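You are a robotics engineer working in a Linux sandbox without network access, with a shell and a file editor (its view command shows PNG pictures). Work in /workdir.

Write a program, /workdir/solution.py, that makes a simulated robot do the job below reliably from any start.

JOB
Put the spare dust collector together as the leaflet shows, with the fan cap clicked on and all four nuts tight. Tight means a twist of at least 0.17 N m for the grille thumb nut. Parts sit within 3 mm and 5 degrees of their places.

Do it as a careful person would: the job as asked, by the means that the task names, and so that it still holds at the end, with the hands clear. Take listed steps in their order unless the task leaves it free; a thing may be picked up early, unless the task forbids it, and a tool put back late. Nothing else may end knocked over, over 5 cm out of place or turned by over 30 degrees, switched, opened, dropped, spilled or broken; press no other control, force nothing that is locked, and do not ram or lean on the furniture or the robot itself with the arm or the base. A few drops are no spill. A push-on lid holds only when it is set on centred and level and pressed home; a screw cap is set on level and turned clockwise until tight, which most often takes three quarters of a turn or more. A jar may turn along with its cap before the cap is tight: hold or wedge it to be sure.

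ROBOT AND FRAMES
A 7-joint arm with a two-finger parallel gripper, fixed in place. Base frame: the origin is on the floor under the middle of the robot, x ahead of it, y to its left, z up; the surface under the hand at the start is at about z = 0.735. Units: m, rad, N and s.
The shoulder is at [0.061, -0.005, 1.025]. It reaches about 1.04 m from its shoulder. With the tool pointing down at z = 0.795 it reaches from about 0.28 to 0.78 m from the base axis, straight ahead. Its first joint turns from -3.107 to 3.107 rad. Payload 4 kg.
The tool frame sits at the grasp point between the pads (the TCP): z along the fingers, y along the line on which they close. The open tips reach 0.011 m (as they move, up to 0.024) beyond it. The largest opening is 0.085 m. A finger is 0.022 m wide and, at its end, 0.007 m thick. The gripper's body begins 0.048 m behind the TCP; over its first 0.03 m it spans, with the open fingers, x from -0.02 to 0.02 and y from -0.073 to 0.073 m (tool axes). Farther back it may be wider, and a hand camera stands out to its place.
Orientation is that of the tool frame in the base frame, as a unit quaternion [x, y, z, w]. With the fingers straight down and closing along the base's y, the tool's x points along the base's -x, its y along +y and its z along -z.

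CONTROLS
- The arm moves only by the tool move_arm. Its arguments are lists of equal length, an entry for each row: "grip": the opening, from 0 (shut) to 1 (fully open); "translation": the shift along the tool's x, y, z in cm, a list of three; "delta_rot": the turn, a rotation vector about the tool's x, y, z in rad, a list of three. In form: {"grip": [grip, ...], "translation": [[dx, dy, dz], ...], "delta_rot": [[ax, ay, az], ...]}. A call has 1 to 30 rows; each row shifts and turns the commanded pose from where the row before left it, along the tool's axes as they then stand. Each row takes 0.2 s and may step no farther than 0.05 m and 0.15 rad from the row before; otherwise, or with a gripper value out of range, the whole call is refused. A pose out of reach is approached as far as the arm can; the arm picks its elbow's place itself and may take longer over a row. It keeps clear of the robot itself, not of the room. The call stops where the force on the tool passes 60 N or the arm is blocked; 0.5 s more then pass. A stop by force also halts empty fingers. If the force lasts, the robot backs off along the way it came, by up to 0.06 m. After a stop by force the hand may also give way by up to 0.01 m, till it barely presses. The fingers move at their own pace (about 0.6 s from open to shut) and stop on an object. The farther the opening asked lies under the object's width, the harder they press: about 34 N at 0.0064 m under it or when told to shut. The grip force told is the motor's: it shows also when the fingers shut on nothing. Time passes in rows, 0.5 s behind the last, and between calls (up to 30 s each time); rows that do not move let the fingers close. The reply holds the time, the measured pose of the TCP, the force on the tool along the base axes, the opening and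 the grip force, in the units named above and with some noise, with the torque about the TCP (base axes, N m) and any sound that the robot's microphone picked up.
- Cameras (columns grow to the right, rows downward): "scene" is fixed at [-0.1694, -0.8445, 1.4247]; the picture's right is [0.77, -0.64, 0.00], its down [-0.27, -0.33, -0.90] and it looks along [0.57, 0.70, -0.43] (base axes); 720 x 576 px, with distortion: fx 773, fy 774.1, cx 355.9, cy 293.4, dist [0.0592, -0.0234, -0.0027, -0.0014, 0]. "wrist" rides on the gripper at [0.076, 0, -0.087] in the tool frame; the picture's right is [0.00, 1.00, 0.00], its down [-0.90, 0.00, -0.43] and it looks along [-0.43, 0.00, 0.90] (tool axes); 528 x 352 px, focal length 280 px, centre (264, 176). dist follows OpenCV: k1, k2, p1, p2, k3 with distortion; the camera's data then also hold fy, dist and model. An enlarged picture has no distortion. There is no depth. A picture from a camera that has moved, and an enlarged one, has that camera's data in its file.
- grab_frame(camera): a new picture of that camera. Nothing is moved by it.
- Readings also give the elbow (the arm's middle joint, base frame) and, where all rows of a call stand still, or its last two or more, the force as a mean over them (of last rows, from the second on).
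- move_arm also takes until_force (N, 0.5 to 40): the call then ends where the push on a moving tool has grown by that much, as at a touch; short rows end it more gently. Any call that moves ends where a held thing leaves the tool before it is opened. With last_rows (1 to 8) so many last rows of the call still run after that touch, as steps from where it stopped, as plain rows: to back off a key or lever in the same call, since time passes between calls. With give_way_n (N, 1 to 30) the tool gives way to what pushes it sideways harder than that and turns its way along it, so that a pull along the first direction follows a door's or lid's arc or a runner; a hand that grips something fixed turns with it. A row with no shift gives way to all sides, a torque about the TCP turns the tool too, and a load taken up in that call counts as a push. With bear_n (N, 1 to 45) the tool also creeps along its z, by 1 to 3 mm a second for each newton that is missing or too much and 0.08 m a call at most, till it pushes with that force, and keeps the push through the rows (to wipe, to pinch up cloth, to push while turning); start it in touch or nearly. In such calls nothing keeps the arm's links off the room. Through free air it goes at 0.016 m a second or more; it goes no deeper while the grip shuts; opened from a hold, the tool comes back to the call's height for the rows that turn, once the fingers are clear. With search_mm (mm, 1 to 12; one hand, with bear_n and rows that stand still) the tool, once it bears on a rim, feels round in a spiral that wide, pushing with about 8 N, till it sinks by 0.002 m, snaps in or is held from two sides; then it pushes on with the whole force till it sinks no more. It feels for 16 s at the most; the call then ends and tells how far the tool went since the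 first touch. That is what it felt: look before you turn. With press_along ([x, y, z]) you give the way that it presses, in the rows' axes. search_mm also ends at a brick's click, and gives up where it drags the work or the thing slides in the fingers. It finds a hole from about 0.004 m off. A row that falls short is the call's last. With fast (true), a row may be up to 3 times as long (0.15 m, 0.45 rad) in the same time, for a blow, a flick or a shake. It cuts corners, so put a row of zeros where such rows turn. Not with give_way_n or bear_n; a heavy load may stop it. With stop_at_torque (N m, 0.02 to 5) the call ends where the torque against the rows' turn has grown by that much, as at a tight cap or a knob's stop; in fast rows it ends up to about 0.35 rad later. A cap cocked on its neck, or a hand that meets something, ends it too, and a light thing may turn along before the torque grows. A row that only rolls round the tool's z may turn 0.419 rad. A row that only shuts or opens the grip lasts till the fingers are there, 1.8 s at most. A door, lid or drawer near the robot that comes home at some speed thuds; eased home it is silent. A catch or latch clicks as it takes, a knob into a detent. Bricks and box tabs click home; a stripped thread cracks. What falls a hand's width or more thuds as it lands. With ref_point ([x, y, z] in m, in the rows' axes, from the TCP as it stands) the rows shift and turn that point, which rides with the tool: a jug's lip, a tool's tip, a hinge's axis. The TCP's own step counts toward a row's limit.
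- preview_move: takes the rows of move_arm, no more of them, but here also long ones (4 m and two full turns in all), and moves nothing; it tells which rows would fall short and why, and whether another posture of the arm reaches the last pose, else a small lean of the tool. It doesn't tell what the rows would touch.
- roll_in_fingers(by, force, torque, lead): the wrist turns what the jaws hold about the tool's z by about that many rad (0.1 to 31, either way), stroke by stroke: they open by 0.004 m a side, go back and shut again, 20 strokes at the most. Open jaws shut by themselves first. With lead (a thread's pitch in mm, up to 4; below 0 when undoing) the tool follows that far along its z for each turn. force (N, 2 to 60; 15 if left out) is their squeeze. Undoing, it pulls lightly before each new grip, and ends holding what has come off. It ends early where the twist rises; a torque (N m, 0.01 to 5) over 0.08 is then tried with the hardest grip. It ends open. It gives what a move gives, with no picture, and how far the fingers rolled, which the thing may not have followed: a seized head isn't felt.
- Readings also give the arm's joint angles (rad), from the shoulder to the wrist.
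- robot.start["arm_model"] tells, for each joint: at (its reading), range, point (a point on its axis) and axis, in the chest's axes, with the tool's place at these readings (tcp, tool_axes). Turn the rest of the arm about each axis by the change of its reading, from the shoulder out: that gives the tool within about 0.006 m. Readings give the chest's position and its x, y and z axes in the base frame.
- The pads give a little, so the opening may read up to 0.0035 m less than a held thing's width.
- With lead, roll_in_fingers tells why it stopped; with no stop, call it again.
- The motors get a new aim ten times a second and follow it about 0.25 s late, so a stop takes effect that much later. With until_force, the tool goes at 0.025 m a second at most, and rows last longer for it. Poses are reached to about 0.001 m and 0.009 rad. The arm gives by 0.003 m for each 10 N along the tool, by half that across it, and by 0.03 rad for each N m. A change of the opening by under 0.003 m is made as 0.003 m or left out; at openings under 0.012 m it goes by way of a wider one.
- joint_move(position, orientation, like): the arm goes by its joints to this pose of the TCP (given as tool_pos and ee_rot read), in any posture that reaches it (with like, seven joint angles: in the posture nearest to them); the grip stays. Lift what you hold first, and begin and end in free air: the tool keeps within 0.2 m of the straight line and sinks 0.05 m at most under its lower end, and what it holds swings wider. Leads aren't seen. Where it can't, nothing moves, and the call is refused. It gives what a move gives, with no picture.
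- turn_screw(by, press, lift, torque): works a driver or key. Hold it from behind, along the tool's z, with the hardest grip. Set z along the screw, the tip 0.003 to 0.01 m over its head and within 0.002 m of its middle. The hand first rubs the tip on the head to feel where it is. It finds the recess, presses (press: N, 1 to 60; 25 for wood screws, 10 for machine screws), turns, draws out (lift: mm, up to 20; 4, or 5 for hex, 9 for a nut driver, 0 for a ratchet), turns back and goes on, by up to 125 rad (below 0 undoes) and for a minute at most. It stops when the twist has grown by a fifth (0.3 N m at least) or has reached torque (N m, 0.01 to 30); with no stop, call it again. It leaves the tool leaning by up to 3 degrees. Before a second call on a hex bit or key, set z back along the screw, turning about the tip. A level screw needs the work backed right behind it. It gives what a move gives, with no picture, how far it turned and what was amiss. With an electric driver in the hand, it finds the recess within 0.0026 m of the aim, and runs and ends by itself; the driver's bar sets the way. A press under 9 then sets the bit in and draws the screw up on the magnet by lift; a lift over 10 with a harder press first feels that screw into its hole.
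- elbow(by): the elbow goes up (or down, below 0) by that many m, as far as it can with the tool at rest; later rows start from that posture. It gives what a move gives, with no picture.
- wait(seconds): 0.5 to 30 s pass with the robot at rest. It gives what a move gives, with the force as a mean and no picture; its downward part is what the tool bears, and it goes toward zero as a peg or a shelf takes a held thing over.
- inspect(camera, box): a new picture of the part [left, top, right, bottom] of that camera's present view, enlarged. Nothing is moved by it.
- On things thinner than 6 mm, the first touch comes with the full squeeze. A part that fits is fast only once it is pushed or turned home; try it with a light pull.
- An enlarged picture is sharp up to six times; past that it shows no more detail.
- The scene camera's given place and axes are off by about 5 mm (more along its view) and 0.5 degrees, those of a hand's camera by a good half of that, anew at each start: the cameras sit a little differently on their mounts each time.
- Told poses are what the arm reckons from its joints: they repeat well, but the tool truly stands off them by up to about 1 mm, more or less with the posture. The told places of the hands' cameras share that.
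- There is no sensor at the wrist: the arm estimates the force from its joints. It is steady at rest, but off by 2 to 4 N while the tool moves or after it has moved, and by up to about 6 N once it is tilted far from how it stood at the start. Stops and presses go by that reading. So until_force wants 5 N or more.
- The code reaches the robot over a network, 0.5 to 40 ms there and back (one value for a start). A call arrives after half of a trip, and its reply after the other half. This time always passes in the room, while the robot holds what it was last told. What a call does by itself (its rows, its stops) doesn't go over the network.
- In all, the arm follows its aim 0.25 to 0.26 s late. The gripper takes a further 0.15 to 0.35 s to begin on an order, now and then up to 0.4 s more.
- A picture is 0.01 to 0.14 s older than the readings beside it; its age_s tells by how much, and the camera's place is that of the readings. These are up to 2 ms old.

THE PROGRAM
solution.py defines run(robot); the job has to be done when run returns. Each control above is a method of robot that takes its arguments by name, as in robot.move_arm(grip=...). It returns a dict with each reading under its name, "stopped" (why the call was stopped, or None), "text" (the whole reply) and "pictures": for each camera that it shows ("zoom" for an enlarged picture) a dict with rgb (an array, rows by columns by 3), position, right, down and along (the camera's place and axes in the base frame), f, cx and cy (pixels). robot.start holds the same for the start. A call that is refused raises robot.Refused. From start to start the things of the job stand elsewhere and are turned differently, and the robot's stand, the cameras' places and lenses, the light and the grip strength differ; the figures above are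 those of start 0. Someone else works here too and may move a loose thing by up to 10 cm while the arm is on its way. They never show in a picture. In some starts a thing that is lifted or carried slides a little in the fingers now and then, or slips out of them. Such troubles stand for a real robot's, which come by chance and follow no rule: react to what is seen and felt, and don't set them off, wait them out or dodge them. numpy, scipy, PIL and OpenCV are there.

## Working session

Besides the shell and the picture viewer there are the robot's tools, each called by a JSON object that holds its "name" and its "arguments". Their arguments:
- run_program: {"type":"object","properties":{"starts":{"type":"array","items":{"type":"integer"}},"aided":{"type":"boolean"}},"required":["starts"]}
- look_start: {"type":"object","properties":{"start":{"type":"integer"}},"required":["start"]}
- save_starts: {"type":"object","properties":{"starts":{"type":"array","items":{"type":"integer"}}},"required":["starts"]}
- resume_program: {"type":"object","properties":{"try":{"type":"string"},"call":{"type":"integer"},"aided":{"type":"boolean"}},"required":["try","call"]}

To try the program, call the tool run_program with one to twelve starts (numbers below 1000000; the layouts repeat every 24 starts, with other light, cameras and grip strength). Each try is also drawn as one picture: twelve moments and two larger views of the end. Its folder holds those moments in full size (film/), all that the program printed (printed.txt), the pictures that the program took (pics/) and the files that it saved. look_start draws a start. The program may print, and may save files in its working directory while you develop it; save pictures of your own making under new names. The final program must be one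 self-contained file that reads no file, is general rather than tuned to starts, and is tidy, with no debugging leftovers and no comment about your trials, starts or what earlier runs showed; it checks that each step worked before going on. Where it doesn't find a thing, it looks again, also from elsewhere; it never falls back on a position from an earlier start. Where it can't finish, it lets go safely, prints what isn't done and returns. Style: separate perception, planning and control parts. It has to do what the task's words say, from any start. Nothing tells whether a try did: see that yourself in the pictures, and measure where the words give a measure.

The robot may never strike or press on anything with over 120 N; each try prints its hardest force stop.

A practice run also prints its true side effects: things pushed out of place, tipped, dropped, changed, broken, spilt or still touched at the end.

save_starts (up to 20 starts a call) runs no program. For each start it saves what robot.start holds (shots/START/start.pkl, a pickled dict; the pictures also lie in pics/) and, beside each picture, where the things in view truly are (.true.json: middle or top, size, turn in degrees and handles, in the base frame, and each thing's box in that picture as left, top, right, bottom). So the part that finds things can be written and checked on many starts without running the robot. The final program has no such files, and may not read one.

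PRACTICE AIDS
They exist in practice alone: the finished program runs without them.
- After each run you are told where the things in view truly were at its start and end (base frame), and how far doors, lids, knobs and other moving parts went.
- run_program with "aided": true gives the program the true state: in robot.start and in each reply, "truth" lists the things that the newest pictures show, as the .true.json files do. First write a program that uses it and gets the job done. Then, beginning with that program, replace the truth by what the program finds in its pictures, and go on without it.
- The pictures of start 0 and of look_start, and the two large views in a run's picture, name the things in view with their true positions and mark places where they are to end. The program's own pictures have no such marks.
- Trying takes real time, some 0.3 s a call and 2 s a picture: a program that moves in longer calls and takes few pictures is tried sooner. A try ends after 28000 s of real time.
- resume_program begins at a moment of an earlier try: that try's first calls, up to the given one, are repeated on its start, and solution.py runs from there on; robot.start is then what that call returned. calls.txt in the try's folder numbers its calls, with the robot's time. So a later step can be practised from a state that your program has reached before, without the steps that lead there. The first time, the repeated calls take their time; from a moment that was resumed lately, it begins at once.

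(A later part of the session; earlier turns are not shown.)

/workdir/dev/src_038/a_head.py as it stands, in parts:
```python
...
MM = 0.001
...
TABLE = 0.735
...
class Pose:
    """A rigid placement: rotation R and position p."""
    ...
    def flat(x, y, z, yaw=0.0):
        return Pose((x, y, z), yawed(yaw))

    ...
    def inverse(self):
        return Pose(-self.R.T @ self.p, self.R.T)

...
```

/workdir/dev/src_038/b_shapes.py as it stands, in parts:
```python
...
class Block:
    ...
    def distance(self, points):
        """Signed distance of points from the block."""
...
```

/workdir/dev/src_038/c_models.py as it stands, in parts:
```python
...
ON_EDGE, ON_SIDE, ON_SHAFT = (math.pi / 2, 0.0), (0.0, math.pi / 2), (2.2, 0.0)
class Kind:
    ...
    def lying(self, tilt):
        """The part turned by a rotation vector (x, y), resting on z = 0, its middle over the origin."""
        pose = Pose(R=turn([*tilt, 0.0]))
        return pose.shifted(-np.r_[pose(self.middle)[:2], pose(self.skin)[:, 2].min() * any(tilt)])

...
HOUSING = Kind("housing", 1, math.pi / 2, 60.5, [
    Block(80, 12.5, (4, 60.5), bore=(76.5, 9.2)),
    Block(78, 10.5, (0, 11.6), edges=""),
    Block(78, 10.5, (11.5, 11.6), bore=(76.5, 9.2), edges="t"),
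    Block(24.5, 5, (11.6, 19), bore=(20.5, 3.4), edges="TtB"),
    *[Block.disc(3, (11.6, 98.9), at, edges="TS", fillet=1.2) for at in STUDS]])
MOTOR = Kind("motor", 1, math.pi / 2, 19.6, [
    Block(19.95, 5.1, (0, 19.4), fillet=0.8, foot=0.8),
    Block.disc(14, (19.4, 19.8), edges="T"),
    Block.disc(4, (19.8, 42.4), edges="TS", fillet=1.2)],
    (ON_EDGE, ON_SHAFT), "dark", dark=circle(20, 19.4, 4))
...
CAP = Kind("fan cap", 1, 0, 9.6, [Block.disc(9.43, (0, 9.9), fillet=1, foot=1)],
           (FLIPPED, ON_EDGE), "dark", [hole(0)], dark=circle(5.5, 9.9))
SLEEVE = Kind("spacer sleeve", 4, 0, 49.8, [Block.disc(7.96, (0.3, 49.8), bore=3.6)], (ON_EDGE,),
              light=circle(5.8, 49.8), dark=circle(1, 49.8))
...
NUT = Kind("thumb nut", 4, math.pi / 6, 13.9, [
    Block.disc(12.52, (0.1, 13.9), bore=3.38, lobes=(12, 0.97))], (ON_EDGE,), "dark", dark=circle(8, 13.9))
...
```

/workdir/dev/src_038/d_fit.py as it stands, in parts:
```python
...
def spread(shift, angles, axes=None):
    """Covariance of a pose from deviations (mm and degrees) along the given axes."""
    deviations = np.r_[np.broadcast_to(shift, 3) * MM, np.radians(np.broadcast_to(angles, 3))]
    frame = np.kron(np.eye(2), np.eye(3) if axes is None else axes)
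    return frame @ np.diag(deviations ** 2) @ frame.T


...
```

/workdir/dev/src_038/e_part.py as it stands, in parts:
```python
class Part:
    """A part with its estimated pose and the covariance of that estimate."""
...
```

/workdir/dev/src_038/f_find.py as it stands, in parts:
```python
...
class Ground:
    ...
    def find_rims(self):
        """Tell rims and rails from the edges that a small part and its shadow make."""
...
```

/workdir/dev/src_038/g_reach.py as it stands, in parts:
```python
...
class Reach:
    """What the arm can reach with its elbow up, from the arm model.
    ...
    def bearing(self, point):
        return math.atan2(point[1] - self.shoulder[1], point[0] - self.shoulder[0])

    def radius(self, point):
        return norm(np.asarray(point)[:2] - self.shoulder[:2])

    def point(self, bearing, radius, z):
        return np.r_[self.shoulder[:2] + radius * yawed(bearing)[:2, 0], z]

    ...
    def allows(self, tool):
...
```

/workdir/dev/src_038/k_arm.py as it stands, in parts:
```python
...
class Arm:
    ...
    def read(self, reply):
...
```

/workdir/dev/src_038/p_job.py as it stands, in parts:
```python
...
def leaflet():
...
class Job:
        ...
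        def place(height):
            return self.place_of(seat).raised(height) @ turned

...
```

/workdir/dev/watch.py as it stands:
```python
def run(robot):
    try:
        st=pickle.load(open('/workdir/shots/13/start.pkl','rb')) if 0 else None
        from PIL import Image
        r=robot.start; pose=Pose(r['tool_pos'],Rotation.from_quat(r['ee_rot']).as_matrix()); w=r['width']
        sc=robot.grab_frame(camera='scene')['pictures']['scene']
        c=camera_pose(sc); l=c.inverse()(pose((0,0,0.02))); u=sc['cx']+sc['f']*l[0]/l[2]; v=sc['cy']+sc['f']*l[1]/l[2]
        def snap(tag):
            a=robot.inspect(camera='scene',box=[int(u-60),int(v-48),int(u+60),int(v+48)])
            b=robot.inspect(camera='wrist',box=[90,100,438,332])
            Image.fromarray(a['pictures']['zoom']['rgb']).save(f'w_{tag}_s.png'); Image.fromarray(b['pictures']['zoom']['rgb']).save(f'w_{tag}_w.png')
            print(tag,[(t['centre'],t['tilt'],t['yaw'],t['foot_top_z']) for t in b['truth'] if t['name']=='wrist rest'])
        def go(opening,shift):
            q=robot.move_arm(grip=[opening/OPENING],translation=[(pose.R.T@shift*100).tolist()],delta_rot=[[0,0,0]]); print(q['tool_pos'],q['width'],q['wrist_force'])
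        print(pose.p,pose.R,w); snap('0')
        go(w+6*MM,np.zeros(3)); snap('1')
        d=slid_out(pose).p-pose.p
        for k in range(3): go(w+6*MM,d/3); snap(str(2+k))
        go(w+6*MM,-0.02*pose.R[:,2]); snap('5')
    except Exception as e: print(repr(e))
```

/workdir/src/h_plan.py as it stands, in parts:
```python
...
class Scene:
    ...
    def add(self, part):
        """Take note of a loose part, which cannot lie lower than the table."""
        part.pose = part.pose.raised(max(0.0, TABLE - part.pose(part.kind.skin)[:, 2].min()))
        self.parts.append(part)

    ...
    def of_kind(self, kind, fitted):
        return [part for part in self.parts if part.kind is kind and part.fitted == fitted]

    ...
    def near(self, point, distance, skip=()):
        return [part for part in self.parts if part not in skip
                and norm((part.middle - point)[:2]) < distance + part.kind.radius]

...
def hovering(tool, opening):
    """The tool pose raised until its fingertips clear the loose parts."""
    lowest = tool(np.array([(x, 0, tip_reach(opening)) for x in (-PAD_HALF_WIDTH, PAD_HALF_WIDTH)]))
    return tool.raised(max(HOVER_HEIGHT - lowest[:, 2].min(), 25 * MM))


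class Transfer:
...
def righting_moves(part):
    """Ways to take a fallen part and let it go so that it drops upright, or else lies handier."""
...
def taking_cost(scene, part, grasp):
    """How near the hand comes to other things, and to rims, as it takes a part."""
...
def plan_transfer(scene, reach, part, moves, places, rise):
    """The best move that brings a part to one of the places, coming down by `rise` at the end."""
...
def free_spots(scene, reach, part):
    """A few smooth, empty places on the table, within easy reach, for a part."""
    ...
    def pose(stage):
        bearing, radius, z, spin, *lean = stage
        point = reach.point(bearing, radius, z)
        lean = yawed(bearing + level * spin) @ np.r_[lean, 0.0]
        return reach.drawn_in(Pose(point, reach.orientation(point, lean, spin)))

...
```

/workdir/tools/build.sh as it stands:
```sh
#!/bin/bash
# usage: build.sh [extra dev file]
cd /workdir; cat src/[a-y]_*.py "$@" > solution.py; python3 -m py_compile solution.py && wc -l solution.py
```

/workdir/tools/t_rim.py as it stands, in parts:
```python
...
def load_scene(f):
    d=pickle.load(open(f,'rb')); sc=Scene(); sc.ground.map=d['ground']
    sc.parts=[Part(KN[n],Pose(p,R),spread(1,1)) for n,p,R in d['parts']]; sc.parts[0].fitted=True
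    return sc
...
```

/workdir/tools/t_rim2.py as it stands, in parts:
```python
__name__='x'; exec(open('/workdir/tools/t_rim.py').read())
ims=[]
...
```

```bash
cd /workdir; awk -F'[# ]' '$2>=86 && $2<=112' runs/041_start344/log.txt | sed 's/  */ /g' | cut -c1-200; echo; awk -F'[# ]' '$2>=108 && $2<=135' runs/041_start346/log.txt | sed 's/  */ /g' | cut -c1-200; cat src/f_find.py | sed -n '/^class Ground/,$p'; cat tools/t_rim.py | head -30
```

```text
#90 t168 r210 examine 0.99 wrist rest mid [364.36 345.37 15.42] y150 t89 TRUE [364. 345. 15.] foot 0 yaw -30.0 tilt 90
#90 t168 r210 trace True 0 wrist rest near [364.07 345.18 751.03] 
#93 t178 r217 match v93 wrist rest: sup 0.04 share 0.76 d [1.92 2.3 0.41] [ -0.41 -0.59 -12.37] surprise 25.4 [358.2 338.8 15.6 y136.9 t88.8]
#93 t178 r217 take SETBACK the wrist rest is not between the fingers
#93 t178 r217 fetch SETBACK the wrist rest is not between the fingers
#93 t178 r217 put_back 
#102 t188 r223 elbow {'by': 0.04702789549350087} swivel 0.66 -> 0.17 [1.99 0.74 1.02] [1.62 0.58 0.34] moved 0.4 dt 2.1
#109 t199 r234 examine 1.00 wrist rest mid [403.84 426.77 15.76] y152 t91 TRUE [404. 426. 15.] foot 0 yaw -28.0 tilt 90
#109 t199 r234 trace True 0 wrist rest near [364.36 345.37 750.42] 

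#112 t154 r193 find_parts sing[587.8 104.4 -0.0 y-41.4 t0.1] rame[737.5 499.4 4.0 y88.2 t0.1] ille[751.5 -254.2 12.1 y-97.2 t0.2] heel[717.3 331.9 3.9 y10.4 t0.6] rest[799.6 331.7 3.2 y88.1 t2.5] lter
#114 t163 r200 elbow {'by': 0.02} swivel 0.69 -> 0.34 [ 0.11 1.35 -0.65] [ 0.17 1.31 -0.27] moved 0.9 dt 1.8
#115 t163 r201 match v115 wrist rest: sup 0.51 share 1.00 d [-1.25 7.76 2.33] [1.23 1.16 0.43] surprise 2.8 [798.1 339.7 5.5 y88.6 t3.7]
#115 t163 r201 take SETBACK the wrist rest is not where it was
#115 t163 r201 HARNESS setback wrist rest the wrist rest is not where it was
#115 t163 r201 put_back 
#130 t182 r218 examine 1.03 wrist rest mid [799.36 361.34 16.54] y89 t0 TRUE [800. 362. 16.] foot 4 yaw -92.0 tilt 0
#130 t182 r218 trace True 0 wrist rest near [800.11 331.74 750.17] 
class Ground:
    """A map of the table: 0 where it was seen smooth, 1 at edges such as a tray's rim, 2 unseen.

    `rims` rises to 1 on long straight runs of edges, `bumps` counts how often the fingers have met
    something at each place, and `known` lists points that are known to lie over the table.
    """

    CELL, CORNER = 2 * MM, np.array([0.0, -1.0])

    def __init__(self):
        self.map = np.full((1000, 550), 2, np.uint8)
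        self.rims, self.bumps = np.zeros((2, *self.map.shape), np.float32)
        self.known = []

    def forget(self):
        self.map[:] = 2

    def cells(self, points):
        cells = np.round((np.asarray(points)[..., :2] - self.CORNER) / self.CELL).astype(int)
        cells = np.clip(cells, 0, np.array(self.map.shape[::-1]) - 1)
        return cells[..., 1], cells[..., 0]

    def add(self, view):
        edges = (view.distances.min(0) < 2.5).astype(np.uint8)
        edges[-12:] = 2
        lens = np.array([[view.f, 0, view.centre[0]], [0, view.f, view.centre[1]], [0, 0, 1]])
        plane = view.camera.inverse() @ Pose(np.r_[self.CORNER, TABLE + 7 * MM])
        seen = cv2.warpPerspective(edges, lens @ np.c_[plane.R[:, :2] * self.CELL, plane.p],
                                   self.map.shape[::-1], flags=cv2.INTER_NEAREST | cv2.WARP_INVERSE_MAP,
                                   borderValue=2)
        self.map = np.minimum(self.map, seen)

    def find_rims(self):
        """Tell rims and rails from the edges that a small part and its shadow make."""
        edges, ridges = (self.map == 1).astype(np.float32), np.zeros_like(self.rims)
        grid = np.stack(np.mgrid[-50:51, -50:51], -1) * self.CELL / MM
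        for angle in np.arange(0, math.pi, 0.1):
            offsets = grid @ yawed(angle)[:2, :2]
            line, band = (np.exp(-((offsets / (60, width)) ** 2).sum(-1)) for width in (7, 24))
            ridges = np.maximum(ridges, cv2.filter2D(edges, -1, line / line.sum() - band / band.sum()))
        self.rims = 4 * ridges ** 2 * cv2.dilate(edges, np.ones((3, 3)))

    def spans(self, point, margin=0.0):
        """Whether a point lies among the known ones, if there are any, or a hand's width before them."""
        if not self.known:
            return True
        low, high = np.min(self.known, 0) - (0.08, 0, 0), np.max(self.known, 0)
        return bool(((low - margin < point) & (point < high + margin))[:2].all())

    def roughness(self, points):
        return float(self.map[self.cells(points)].mean())

    def hazard(self, points, weight):
        """A cost for fingertips at the points: for rims and edges, by that weight, and for earlier bumps."""
        cells = self.cells(points)
        seen = self.rims[cells].max() + 0.25 * self.map[cells].mean()
        return float(weight * seen + self.bumps[cells].mean())

    def mark(self, points):
        """Note that something was met at these places."""
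        self.bumps[self.cells(points)] += 1
exec(open('/workdir/tools/dev.py').read())
KN={k.name:k for k in KINDS}
def load_scene(f):
    d=pickle.load(open(f,'rb')); sc=Scene(); sc.ground.map=d['ground']
    sc.parts=[Part(KN[n],Pose(p,R),spread(1,1)) for n,p,R in d['parts']]; sc.parts[0].fitted=True
    return sc
if __name__=='__main__':
  lays=[int(a) for a in sys.argv[1:]]; ims=[]
  for f in sorted(glob.glob('runs/*/scene.pkl')):
    n=int(f.split('start')[1].split('/')[0])
    if n%24 not in lays: continue
    sc=load_scene(f); reach=Reach(pickle.load(open(f'shots/{n%24}/start.pkl','rb')))
    if sc.ground.map.shape!=(1000,550) or not sc.of_kind(CAP,False): continue
    cap=sc.of_kind(CAP,False)[0]; t0=time.time(); sc.ground.find_rims(); print('%.1fs'%(time.time()-t0),end=' ')
    r,c=sc.ground.cells(cap.middle); im=sc.ground.map[r-22:r+22,c-22:c+22]
    im=cv2.cvtColor(cv2.resize((255-np.minimum(im,2)*35-170*np.minimum(1,sc.ground.rims[r-22:r+22,c-22:c+22])).astype(np.uint8),None,fx=8,fy=8,interpolation=0),cv2.COLOR_GRAY2BGR)
    rows=[]
    for cost,g,_ in level_moves(CAP):
        tool=cap.pose@g.tool
        if cost<0.45 and reach.allows(tool): rows.append((cost+taking_cost(sc,cap,g)+reach.strain(tool),cost,g,tool))
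    rows.sort(key=lambda r:r[0])
    print(f[5:18],' | '.join('%.2f p%.0f d%.0f a%.0f'%(t,math.degrees(g.pitch),math.degrees(math.atan2(tool.R[1,1],tool.R[0,1]))%180,(abs(cost-0.22)<1e-6)*5.5) for t,cost,g,tool in rows[:4]+[r for r in rows if abs(r[1]-0.22)>1e-6][:1]))
    P=lambda p:tuple((((p[:2]-sc.ground.CORNER)/0.002-(c-22,r-22)+0.5)*8).astype(int))
    for p in footprints(rows[0][3],rows[0][2].opening): cv2.circle(im,P(p),2,(0,0,255),-1)
    cv2.circle(im,P(cap.middle),38,(255,0,0),1); cv2.putText(im,f[5:17],(3,14),0,0.5,(255,0,255))
    ims.append(im)
  cv2.imwrite('view/top.png',montage(ims,4))
```

```bash
cd /workdir && cat src/l_observer.py
```

```text
# Camera distance, spin, and the arcs' radii, span and spacing, for a first and a closer search.
SURVEYS = ((0.42, 1.57, (0.53, 0.80), 0.85, 0.17), (0.32, -1.57, (0.40, 0.62, 0.84), 1.15, 0.15))


class Observer:
    """Brings the hand camera to things and keeps the scene's estimates up to date."""

    def __init__(self, arm, scene):
        self.arm, self.reach, self.scene = arm, arm.reach, scene

    def match(self, part, view, search):
        others = [(other.kind, other.pose) for other in self.scene.near(part.middle, 0.13, [part])]
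        return match(part.kind, view, part.pose, search, others)

    def sight(self, part, search, margin=8 * MM):
        """Take a picture of a part from where the camera is and lay its model on it."""
        view = self.arm.picture(part.pose(part.kind.skin), margin)
        return self.match(part, view, search), view

    def look_at(self, point, distance, spins=None, look=-UP):
        if spins is None:
            spin = self.reach.lean_and_spin(self.arm.aim)[1]
            spins = sorted((0.0, -1.3, 1.3, -2.3, 2.3), key=lambda other: abs(other - spin))
        tool = viewpoint(self.scene, self.reach, point, distance, spins, look)
        if tool is not None:
            self.arm.travel(tool)
        return tool is not None

    def others(self, point, distance):
        return [(part.kind, part.pose) for part in self.scene.near(point, distance)]

    def examine(self, part):
        """Look closely, from three sides, at what may be a part. Returns the merit and the part."""
        kind, others, views = part.kind, self.others(part.middle, 0.12), []
        way = 0.4 * yawed(self.reach.bearing(part.middle))[:, 1]
        if kind.hollows and abs(part.pose.R[2, 2]) < 0.5:
            way = 0.8 * part.pose.R[:, 2] * (1, 1, 0)
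        for side in (0, 1, -1):
            if self.look_at(part.middle, 0.2 + kind.radius, look=unit(side * way - UP)):
                views.append(self.arm.picture(part.pose(kind.skin), 12 * MM))
                if side == 0:
                    merit, part = agreed(kind, part.pose, spread((3, 3, 4), (4, 4, 4)), views, others)
                    if merit < 0.4 or not has_tones(kind, part.pose, views[0], others):
                        return 0.0, part
                    if kind is HOUSING:  # further views would not agree before the camera is calibrated
                        return merit, part
        return likeliest(kind, part.pose, views, others) if views else (0.0, part)

    def adopt(self, parts):
        """Add the one of these that a close look shows best to the scene. Returns whether one is real."""
        best, least = None, 0.58
        for part in parts:
            merit, part = self.examine(part)
            if merit > least:
                best, least = part, merit
            if merit > 0.8:
                break
        if best is not None:
            self.scene.add(best)
        return best is not None

    def trace(self, kind, point, guesses):
        """Look for a part near a point, first at the guessed poses. Returns whether it is found."""
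        high = any(part.fitted for part in self.scene.near(point, 0.05))
        point = np.r_[point[:2], TABLE + (40 if high else 10) * MM]
        across = yawed(self.reach.bearing(point))[:, 1]
        views = [self.arm.picture([point], 85 * MM + kind.radius) for slant in (0.0, 0.3, -0.3)
                 if self.look_at(point, 0.3 + kind.radius, look=unit(slant * across - UP))]
        parts = [Part(kind, pose, spread(3, 4)) for pose in guesses]
        return self.adopt(parts + (suspects(kind, views, self.others(point, 0.17)) if views else []))

    def search(self, kinds, points, distance, spins, thorough):
        """Look at the points for missing parts of these kinds. Returns whether all are found.

        A thorough search looks at all points and for upright parts; another ends at its find.
        """
        def wanted():
            return [kind for kind in self.scene.missing() if kind in kinds]

        seen = []
        for point in points:
            if (thorough or wanted()) and self.look_at(point, distance, spins):
                view = self.arm.picture()
                self.scene.ground.add(view)
                seen += [one for kind in wanted() for tilt in kind.tilts[:1 if thorough else None]
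                         if tilt != FLIPPED for one in sightings(kind, view, tilt)
                         if self.scene.ground.spans(one.middle, 0.15)]
                while not thorough and (chosen := self.scene.pick_out(seen)):
                    seen.remove(chosen[0])
                    self.adopt(chosen[:1])
        for part in self.scene.pick_out(seen):
            self.scene.add(part)
        return not wanted()

    def survey(self, kinds, near=None):
        """Search the whole table, or outward from a point, and then more closely."""
        for distance, spin, *arcs in SURVEYS:
            points = [point for point in survey_points(self.scene, self.reach, *arcs)
                      if self.scene.ground.spans(point, 0.12)]
            if near is not None:
                points = [np.r_[near[:2], TABLE], *sorted(points, key=lambda point: norm(point - near))]
            if self.search(kinds, points, distance, (spin, -spin), thorough=near is None):
                return True
        return False

    def map_ground(self, points):
        for point in points:
            if self.look_at(point, 0.42, (1.57, -1.57)):
                self.scene.ground.add(self.arm.picture())

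    def find_stand(self, housing):
        """Measure the leaflet's stand, which leans behind the housing, from pairs of views."""
        for offset in (0.0, 0.3, -0.3):
            views = []
            for side in (-0.05, 0.05):
                bearing = self.reach.bearing(housing.middle) + offset + side
                point = self.reach.point(bearing, self.reach.radius(housing.middle) + 0.25, TABLE + 0.13)
                if self.look_at(point, 0.44, (0.0,), unit(0.62 * yawed(bearing)[:, 0] - UP)):
                    views.append(self.arm.picture([point], 0.22))
            if len(views) == 2:
                self.scene.stand = leaflet_stand(stereo_points(*views))
                if self.scene.stand is not None:
                    return

    def study(self, housing):
        """Go round the housing to calibrate the camera and to tell the wall with the switch."""
        seen, signs = [], np.zeros(4)
        for slant in (0.55, 0.8):
            outward = [housing.pose.yaw + (k - 1) * math.pi / 2 for k in range(4)]
            sides = [wrap(angle - self.reach.bearing(housing.middle)) for angle in outward]
            spin = self.reach.lean_and_spin(self.arm.aim)[1]
            for k in np.argsort(np.array(sides) * -math.copysign(1, spin)):
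                look = -math.sin(slant) * yawed(outward[k])[:, 0] - math.cos(slant) * UP
                if self.look_at(housing.middle, 0.33, [np.clip(sides[k], -2.3, 2.3)], look):
                    found, view = self.sight(housing, spread(5, 1.5), 15 * MM)
                    found = match(HOUSING, view, found.pose, spread(2, 1))
                    if found.support > 0.6:
                        seen.append((view, found))
                        signs += [wall_sign(wall, view) for wall in HOUSING.alike(found.pose)]
            if len(seen) >= 3 and (signs.max() > 0 or (signs < 0).sum() == 3):
                self.arm.mount, pose = calibrate(housing.pose, seen)
                housing.pose = HOUSING.alike(pose)[signs.argmax()]
                return
        raise Setback("the housing does not show well enough")

    def move_assembly(self, base, before):
        """Move all that is fitted along with one of its parts."""
        motion = base.pose @ before.inverse()
        for part in self.scene.parts:
            if part.fitted and part is not base:
                part.carry(motion)

    def follow_assembly(self, base, anew=True):
        """Measure a fitted part, and so the whole assembly. Returns whether it showed."""
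        if anew:
            base.covariance = spread((3, 3, 0.5), (0.15, 0.15, 2))
        before = base.pose
        found, view = self.sight(base, spread((3, 3, 1.5), (0.5, 0.5, 2)), 5 * MM)
        if found.support < 0.55 or found.share < 0.015:
            return False
        base.fuse(found, view)
        self.move_assembly(base, before)
        return True

    def seek_assembly(self):
        """Find the assembly, which may have moved, by its topmost wide part. Returns whether it showed."""
        top = [part for kind in (HOUSING, FRAME, GRILLE) for part in self.scene.of_kind(kind, True)][-1]
        before = top.pose
        for spin in (1.3, -1.3, 0.0):
            if not self.look_at(top.middle, 0.4, [spin]):
                continue
            view = self.arm.picture(top.pose(top.kind.skin), 0.1)
            inside = [(part.kind, before.inverse() @ part.pose) for part in self.scene.parts
                      if part.fitted and part is not top]
            guesses = [Pose(pose.p, yawed(before.yaw + wrap(pose.yaw - before.yaw, math.pi / 2)))
                       for _, pose in proposals(top.kind, view, before.p[2], 3)]
            found = max((match(top.kind, view, guess, spread((2, 2, 1), (0.3, 0.3, 3)),
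                               [(kind, guess @ pose) for kind, pose in inside])
                         for guess in [before, *guesses]), key=lambda found: found.support)
            if found.support > 0.6 and found.share > 0.2:
                top.pose = Pose.flat(*found.pose.p[:2], before.p[2], found.pose.yaw)
                self.move_assembly(top, before)
                return True
        return False
```

```bash
cd /workdir && cat > tools/t_mc.py <<'EOF'
src=open('/workdir/tools/t_rim.py').read(); exec(src[:src.index("if __name__")])
files={}
for f in sorted(glob.glob('runs/*/scene.pkl')):
    files[int(f.split('start')[1].split('/')[0])%24]=f
rng=np.random.default_rng(int(sys.argv[1]))
for lay in [int(a) for a in sys.argv[2:]]:
    if lay not in files: print(lay,'no scene'); continue
    sc=load_scene(files[lay]); st=pickle.load(open(f'shots/{lay}/start.pkl','rb')); reach=Reach(st)
    sc.ground.find_rims(); sc.ground.known=[np.array(st['tool_pos']),*(p.middle for p in sc.parts)]
    out=[]; seen=set()
    for seat in leaflet():
        kind=seat.kind; loose=sc.of_kind(kind,False)
        if not loose: break
        part=loose[0]; place=sc.of_kind(seat.base,True)[0].pose@seat.at
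        if kind not in seen and len(kind.tilts)>1:
            seen.add(kind); home=part.pose
            for tilt in kind.tilts[1:]:
                for _ in range(100):
                    p=home.p+rng.uniform(0,0.6)*(place.p-home.p)+rng.normal(0,0.015,3)
                    part.pose=Pose.flat(*p[:2],home.p[2],rng.uniform(0,6.3))@kind.lying(tilt)
                    if all(o.kind.distance(o.pose.inverse()(part.pose(kind.skin))).min()>1*MM for o in sc.near(part.middle,0.06,[part])): break
                spots=free_spots(sc,reach,part); t0=time.time()
                T=plan_transfer(sc,reach,part,righting_moves(part),[Pose.flat(*spot,k*math.pi/6) for spot in spots for k in range(12)],0.06)
                gap=min([o.kind.distance(o.pose.inverse()(part.pose(kind.skin))).min() for o in sc.near(part.middle,0.08,[part])]+[0.099])
                tag=f'{kind.name.split()[-1][:4]}{kind.tilts.index(tilt)}'
                out.append(f'{tag}:{math.degrees(T.place.tilt):.0f}' if T else f'{tag}:NONE(s{len(spots)} r{reach.radius(part.middle):.2f} g{gap*1000:.0f})')
        part.pose,part.fitted=place,True
    print(lay,' '.join(out),flush=True)
EOF
export OMP_NUM_THREADS=1 OPENBLAS_NUM_THREADS=1; (timeout 560 python3 tools/t_mc.py 1 $(seq 0 11) > /tmp/a.txt 2>&1 & timeout 560 python3 tools/t_mc.py 2 $(seq 12 23) > /tmp/b.txt 2>&1; wait); cat /tmp/a.txt /tmp/b.txt
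```

```text
0 moto1:26 moto2:39 whee1:64 cap1:90 cap2:34 slee1:1 filt1:74 filt2:41 filt3:26 nut1:33 rest1:68 rest2:41 rest3:42
1 moto1:26 moto2:90 whee1:69 cap1:90 cap2:34 slee1:90 filt1:74 filt2:41 filt3:26 nut1:28 rest1:93 rest2:41 rest3:26
2 moto1:26 moto2:33 whee1:64 cap1:90 cap2:34 slee1:3 filt1:74 filt2:41 filt3:26 nut1:28 rest1:90 rest2:41 rest3:41
3 moto1:26 moto2:26 whee1:64 cap1:90 cap2:26 slee1:90 filt1:61 filt2:41 filt3:26 nut1:28 rest1:90 rest2:41 rest3:41
4 moto1:NONE(s3 r0.59 g-1) moto2:NONE(s3 r0.60 g-4) whee1:NONE(s3 r0.63 g1) cap1:NONE(s3 r0.61 g3) cap2:NONE(s3 r0.60 g-2) slee1:NONE(s3 r0.57 g-4) filt1:NONE(s3 r0.57 g-1) filt2:41 filt3:28 nut1:28 rest1:90 rest2:49 rest3:42
5 moto1:26 moto2:26 whee1:64 cap1:90 cap2:28 slee1:1 filt1:90 filt2:41 filt3:26 nut1:34 rest1:124 rest2:41 rest3:26
6 moto1:NONE(s3 r0.59 g-4) moto2:NONE(s3 r0.58 g-4) whee1:NONE(s3 r0.59 g-0) cap1:NONE(s3 r0.60 g3) cap2:NONE(s3 r0.56 g-2) slee1:NONE(s3 r0.55 g-2) filt1:NONE(s3 r0.57 g-7) filt2:49 filt3:26 nut1:34 rest1:90 rest2:41 rest3:26
7 moto1:NONE(s3 r0.54 g-3) moto2:NONE(s3 r0.53 g-4) whee1:NONE(s3 r0.52 g0) cap1:NONE(s3 r0.58 g2) cap2:NONE(s3 r0.57 g-1) slee1:NONE(s3 r0.61 g-2) filt1:NONE(s3 r0.56 g-1) filt2:41 filt3:26 nut1:34 rest1:61 rest2:49 rest3:26
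8 moto1:34 moto2:26 whee1:69 cap1:98 cap2:34 slee1:3 filt1:101 filt2:41 filt3:26 nut1:34 rest1:61 rest2:41 rest3:28
9 moto1:NONE(s3 r0.60 g-3) moto2:NONE(s3 r0.60 g-4) whee1:NONE(s3 r0.61 g-0) cap1:NONE(s3 r0.65 g3) cap2:NONE(s3 r0.64 g-2) slee1:NONE(s3 r0.66 g-2) filt1:NONE(s3 r0.63 g-2) filt2:49 filt3:49 nut1:26 rest1:68 rest2:49 rest3:26
10 moto1:26 moto2:26 whee1:64 cap1:90 cap2:28 slee1:90 filt1:74 filt2:41 filt3:26 nut1:41 rest1:90 rest2:49 rest3:NONE(s3 r0.81 g99)
11 moto1:21 moto2:26 whee1:64 cap1:90 cap2:41 slee1:3 filt1:70 filt2:41 filt3:28 nut1:34 rest1:69 rest2:NONE(s3 r0.73 g19) rest3:26
12 moto1:18 moto2:26 whee1:64 cap1:90 cap2:28 slee1:90 filt1:74 filt2:41 filt3:26 nut1:41 rest1:90 rest2:49 rest3:16
13 moto1:18 moto2:33 whee1:64 cap1:90 cap2:34 slee1:90 filt1:64 filt2:41 filt3:41 nut1:28 rest1:64 rest2:41 rest3:26
14 moto1:21 moto2:26 whee1:64 cap1:90 cap2:34 slee1:90 filt1:74 filt2:41 filt3:26 nut1:41 rest1:61 rest2:41 rest3:41
15 moto1:26 moto2:90 whee1:64 cap1:90 cap2:41 slee1:105 filt1:64 filt2:41 filt3:28 nut1:NONE(s3 r0.38 g55) rest1:74 rest2:41 rest3:41
16 moto1:26 moto2:33 whee1:76 cap1:90 cap2:41 slee1:90 filt1:93 filt2:41 filt3:26 nut1:34 rest1:64 rest2:41 rest3:26
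17 moto1:18 moto2:26 whee1:64 cap1:98 cap2:34 slee1:90 filt1:64 filt2:41 filt3:28 nut1:NONE(s3 r0.36 g48) rest1:90 rest2:41 rest3:41
18 moto1:26 moto2:26 whee1:64 cap1:124 cap2:28 slee1:1 filt1:61 filt2:41 filt3:26 nut1:34 rest1:64 rest2:41 rest3:28
19 moto1:41 moto2:41 whee1:69 cap1:90 cap2:NONE(s3 r0.56 g4) slee1:3 filt1:90 filt2:41 filt3:28 nut1:NONE(s3 r0.54 g12) rest1:61 rest2:41 rest3:26
20 moto1:26 moto2:90 whee1:69 cap1:90 cap2:34 slee1:3 filt1:68 filt2:41 filt3:26 nut1:41 rest1:NONE(s3 r0.79 g10) rest2:49 rest3:NONE(s3 r0.89 g99)
21 moto1:26 moto2:24 whee1:64 cap1:106 cap2:NONE(s3 r0.60 g11) slee1:0 filt1:101 filt2:41 filt3:26 nut1:34 rest1:93 rest2:41 rest3:26
22 moto1:26 moto2:34 whee1:64 cap1:90 cap2:34 slee1:90 filt1:64 filt2:41 filt3:26 nut1:NONE(s3 r0.50 g7) rest1:61 rest2:49 rest3:NONE(s3 r0.84 g99)
23 moto1:18 moto2:33 whee1:64 cap1:118 cap2:28 slee1:NONE(s3 r0.63 g7) filt1:64 filt2:41 filt3:26 nut1:NONE(s3 r0.47 g5) rest1:90 rest2:49 rest3:26
```

```bash
cd /workdir && cat > /tmp/t3.py <<'EOF'
src=open('/workdir/tools/t_rim.py').read(); exec(src[:src.index("if __name__")])
files={}
for f in sorted(glob.glob('runs/*/scene.pkl')):
    files[int(f.split('start')[1].split('/')[0])%24]=f
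lay=int(sys.argv[1])
sc=load_scene(files[lay]); st=pickle.load(open(f'shots/{lay}/start.pkl','rb')); reach=Reach(st)
sc.ground.find_rims(); sc.ground.known=[np.array(st['tool_pos']),*(p.middle for p in sc.parts)]
sc.parts=[p for p in sc.parts if p.kind in (HOUSING,)]
for kind in (NUT,CAP,SLEEVE,MOTOR):
  part=Part(kind,Pose(),spread(1,1)); sc.parts.append(part)
  for r in (0.34,0.38,0.44,0.66,0.72,0.78):
    out=[]
    for yaw in np.radians(range(0,360,45)):
        p=reach.point(-0.3,r,TABLE); part.pose=Pose.flat(*p,yaw-0.3)@kind.lying(ON_EDGE)
        spots=free_spots(sc,reach,part)
        T=plan_transfer(sc,reach,part,righting_moves(part),[Pose.flat(*spot,k*math.pi/6) for spot in spots for k in range(12)],0.06)
        out.append(f'{math.degrees(T.grasp.pitch):.0f}/{math.degrees(T.place.tilt):.0f}' if T else 'NONE')
    print(kind.name,r,*out,flush=True)
  sc.parts.remove(part)
EOF
export OMP_NUM_THREADS=1 OPENBLAS_NUM_THREADS=1; timeout 560 python3 /tmp/t3.py 15
```

```text
thumb nut 0.34 -28/28 -28/28 -28/28 -28/28 -28/28 15/34 0/49 15/34
thumb nut 0.38 -28/28 -28/28 -28/28 -28/28 -28/28 15/34 0/49 15/34
thumb nut 0.44 -28/28 -28/28 -28/28 -28/28 15/34 15/34 0/49 15/34
thumb nut 0.66 -28/28 0/33 0/33 0/33 15/34 15/34 15/34 15/34
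thumb nut 0.72 NONE 15/41 15/41 15/41 NONE 30/26 15/34 30/26
thumb nut 0.78 NONE 30/48 15/41 30/48 NONE 30/26 30/26 30/26
fan cap 0.34 -28/28 -28/28 -28/28 -28/28 -28/28 0/33 0/49 0/33
fan cap 0.38 -28/28 -28/28 -28/28 -28/28 -28/28 15/34 0/49 15/34
fan cap 0.44 -28/28 -28/28 -28/28 -28/28 15/34 15/34 0/49 15/34
fan cap 0.66 48/42 0/33 0/33 0/33 15/34 15/34 15/34 15/34
fan cap 0.72 NONE 15/41 15/41 15/41 NONE 48/42 15/34 48/42
fan cap 0.78 NONE 30/56 15/41 30/56 NONE 55/35 30/26 55/35
spacer sleeve 0.34 -38/3 -38/3 -38/3 -38/3 -38/3 0/90 0/90 0/90
spacer sleeve 0.38 -38/3 -38/3 -38/3 -38/3 -38/3 -15/3 0/90 -15/3
spacer sleeve 0.44 40/1 -38/3 -38/3 -38/3 40/1 -15/3 0/90 -15/3
spacer sleeve 0.66 48/1 0/90 0/90 0/90 48/1 40/1 0/90 40/1
spacer sleeve 0.72 15/90 15/90 15/105 15/90 15/90 48/1 15/75 48/1
spacer sleeve 0.78 15/90 30/90 30/120 30/90 15/90 55/1 15/75 48/1
motor 0.34 -38/18 -38/18 -38/18 -38/18 -38/18 -15/26 0/41 -15/26
motor 0.38 30/26 -38/18 -38/18 -38/18 30/26 -15/26 0/41 -15/26
motor 0.44 30/26 -38/18 -38/18 -38/18 30/26 -15/26 48/37 -15/26
motor 0.66 30/26 0/26 0/26 0/26 30/26 30/26 15/34 30/26
motor 0.72 30/26 -28/34 -28/34 -28/34 30/26 30/26 30/26 30/26
motor 0.78 15/41 -15/39 15/33 30/41 15/41 30/26 30/26 30/26
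```

```bash
cd /workdir && cat > /tmp/t3.py <<'EOF'
src=open('/workdir/tools/t_rim.py').read(); exec(src[:src.index("if __name__")])
import collections
files={}
for f in sorted(glob.glob('runs/*/scene.pkl')):
    files[int(f.split('start')[1].split('/')[0])%24]=f
rng=np.random.default_rng(3)
for lay in (15,17):
  sc=load_scene(files[lay]); st=pickle.load(open(f'shots/{lay}/start.pkl','rb')); reach=Reach(st)
  sc.ground.find_rims(); sc.ground.known=[np.array(st['tool_pos']),*(p.middle for p in sc.parts)]
  for seat in leaflet():
    part=sc.of_kind(seat.kind,False)[0]; place=sc.of_kind(seat.base,True)[0].pose@seat.at
    if seat.kind is NUT: break
    part.pose,part.fitted=place,True
  home=part.pose; print(lay,[(p.kind.name[-4:],(p.middle*1000).round()) for p in sc.parts if not p.fitted])
  for _ in range(25):
    p=home.p+rng.uniform(0,0.3)*(place.p-home.p)+rng.normal(0,0.015,3); yaw=rng.uniform(0,6.3)
    part.pose=Pose.flat(*p[:2],home.p[2],yaw)@NUT.lying(ON_EDGE); spots=free_spots(sc,reach,part); moves=righting_moves(part)
    T=plan_transfer(sc,reach,part,moves,[Pose.flat(*spot,k*math.pi/6) for spot in spots for k in range(12)],0.06)
    if not T:
        print('NONE',p*1000,math.degrees(yaw-reach.bearing(p)),[(round(math.degrees(g.pitch)),int(reach.allows(part.pose@g.tool)),int(reach.allows(hovering(part.pose@g.tool,g.opening))),round(float(taking_cost(sc,part,g)),1)) for g in dict.fromkeys(m[1] for m in moves) if abs(g.pitch)<0.6])
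EOF
export OMP_NUM_THREADS=1 OPENBLAS_NUM_THREADS=1; timeout 560 python3 /tmp/t3.py | cut -c1-400
```

```text
15 [('rest', array([744., 358., 752.])), (' nut', array([420., -14., 742.])), (' nut', array([ 765., -124.,  745.])), (' nut', array([ 524., -187.,  748.])), (' nut', array([ 575., -128.,  743.]))]
17 [('rest', array([762., 331., 752.])), (' nut', array([420., -74., 741.])), (' nut', array([ 535., -239.,  744.])), (' nut', array([584., -75., 745.])), (' nut', array([ 587., -184.,  748.]))]
NONE [430.96 -29.56 737.51] 210.8939373605952 [(0, 1, 1, inf), (0, 1, 1, inf), (15, 1, 1, inf), (15, 1, 1, inf), (30, 0, 1, inf), (30, 0, 0, inf), (-15, 1, 1, inf), (-15, 1, 1, inf), (-28, 1, 1, inf), (-28, 1, 1, inf)]
NONE [435.93 -45.16 752.99] 248.0582081246705 [(0, 1, 1, inf), (0, 0, 0, inf), (15, 0, 1, inf), (15, 0, 0, inf), (30, 0, 0, inf), (30, 0, 0, inf), (-15, 1, 1, inf), (-15, 0, 0, inf), (-28, 1, 1, inf), (-28, 0, 0, inf)]
NONE [416.79 -36.23 764.1 ] 117.09705392550714 [(0, 0, 0, 0.1), (0, 1, 1, inf), (15, 0, 0, 0.8), (15, 0, 1, 0.1), (30, 0, 0, inf), (30, 0, 0, 0.1), (-15, 0, 0, 0.1), (-15, 1, 1, inf), (-28, 0, 0, 0.1), (-28, 1, 1, inf)]
NONE [423.74 -14.3  741.45] 205.3102859195687 [(0, 1, 1, inf), (0, 1, 1, inf), (15, 1, 1, inf), (15, 1, 1, inf), (30, 0, 1, inf), (30, 0, 1, inf), (-15, 1, 1, inf), (-15, 1, 1, inf), (-28, 1, 1, inf), (-28, 1, 1, inf)]
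NONE [409.6  -49.05 733.61] 291.7023696850634 [(0, 1, 1, inf), (0, 0, 0, 0.2), (15, 0, 1, 0.2), (15, 0, 0, 0.2), (30, 0, 0, 0.2), (30, 0, 0, inf), (-15, 1, 1, inf), (-15, 0, 0, 0.2), (-28, 1, 1, inf), (-28, 0, 0, 0.2)]
NONE [425.27 -38.9  770.99] 237.1319913794953 [(0, 1, 1, inf), (0, 1, 1, inf), (15, 0, 1, inf), (15, 0, 0, inf), (30, 0, 0, inf), (30, 0, 0, inf), (-15, 1, 1, inf), (-15, 0, 1, inf), (-28, 1, 1, inf), (-28, 0, 0, inf)]
NONE [425.08 -10.88 755.78] 43.382599507152364 [(0, 1, 1, inf), (0, 1, 1, inf), (15, 0, 1, inf), (15, 1, 1, inf), (30, 0, 0, inf), (30, 0, 1, inf), (-15, 1, 1, inf), (-15, 1, 1, inf), (-28, 0, 1, inf), (-28, 1, 1, inf)]
NONE [417.07 -29.04 758.15] 242.73502788865605 [(0, 1, 1, inf), (0, 0, 0, inf), (15, 0, 1, inf), (15, 0, 0, inf), (30, 0, 0, 0.5), (30, 0, 0, inf), (-15, 1, 1, inf), (-15, 0, 0, inf), (-28, 1, 1, inf), (-28, 0, 0, 0.6)]
NONE [441.74 -11.68 726.05] 102.89830478885885 [(0, 0, 0, inf), (0, 1, 1, inf), (15, 0, 0, inf), (15, 0, 1, 0.6), (30, 0, 0, inf), (30, 0, 0, 0.2), (-15, 0, 0, 0.6), (-15, 1, 1, inf), (-28, 0, 0, 0.2), (-28, 1, 1, inf)]
NONE [409.73 -18.73 750.41] 225.4913620478919 [(0, 1, 1, inf), (0, 1, 1, inf), (15, 1, 1, inf), (15, 0, 0, inf), (30, 0, 0, inf), (30, 0, 0, inf), (-15, 1, 1, inf), (-15, 1, 1, inf), (-28, 1, 1, inf), (-28, 0, 1, inf)]
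```

```bash
cd /workdir && rm -rf runs/039_*/pics runs/039_*/film runs/041_*/pics runs/041_*/film && tools/build.sh dev/debug.py
```

```text
2487 solution.py
```

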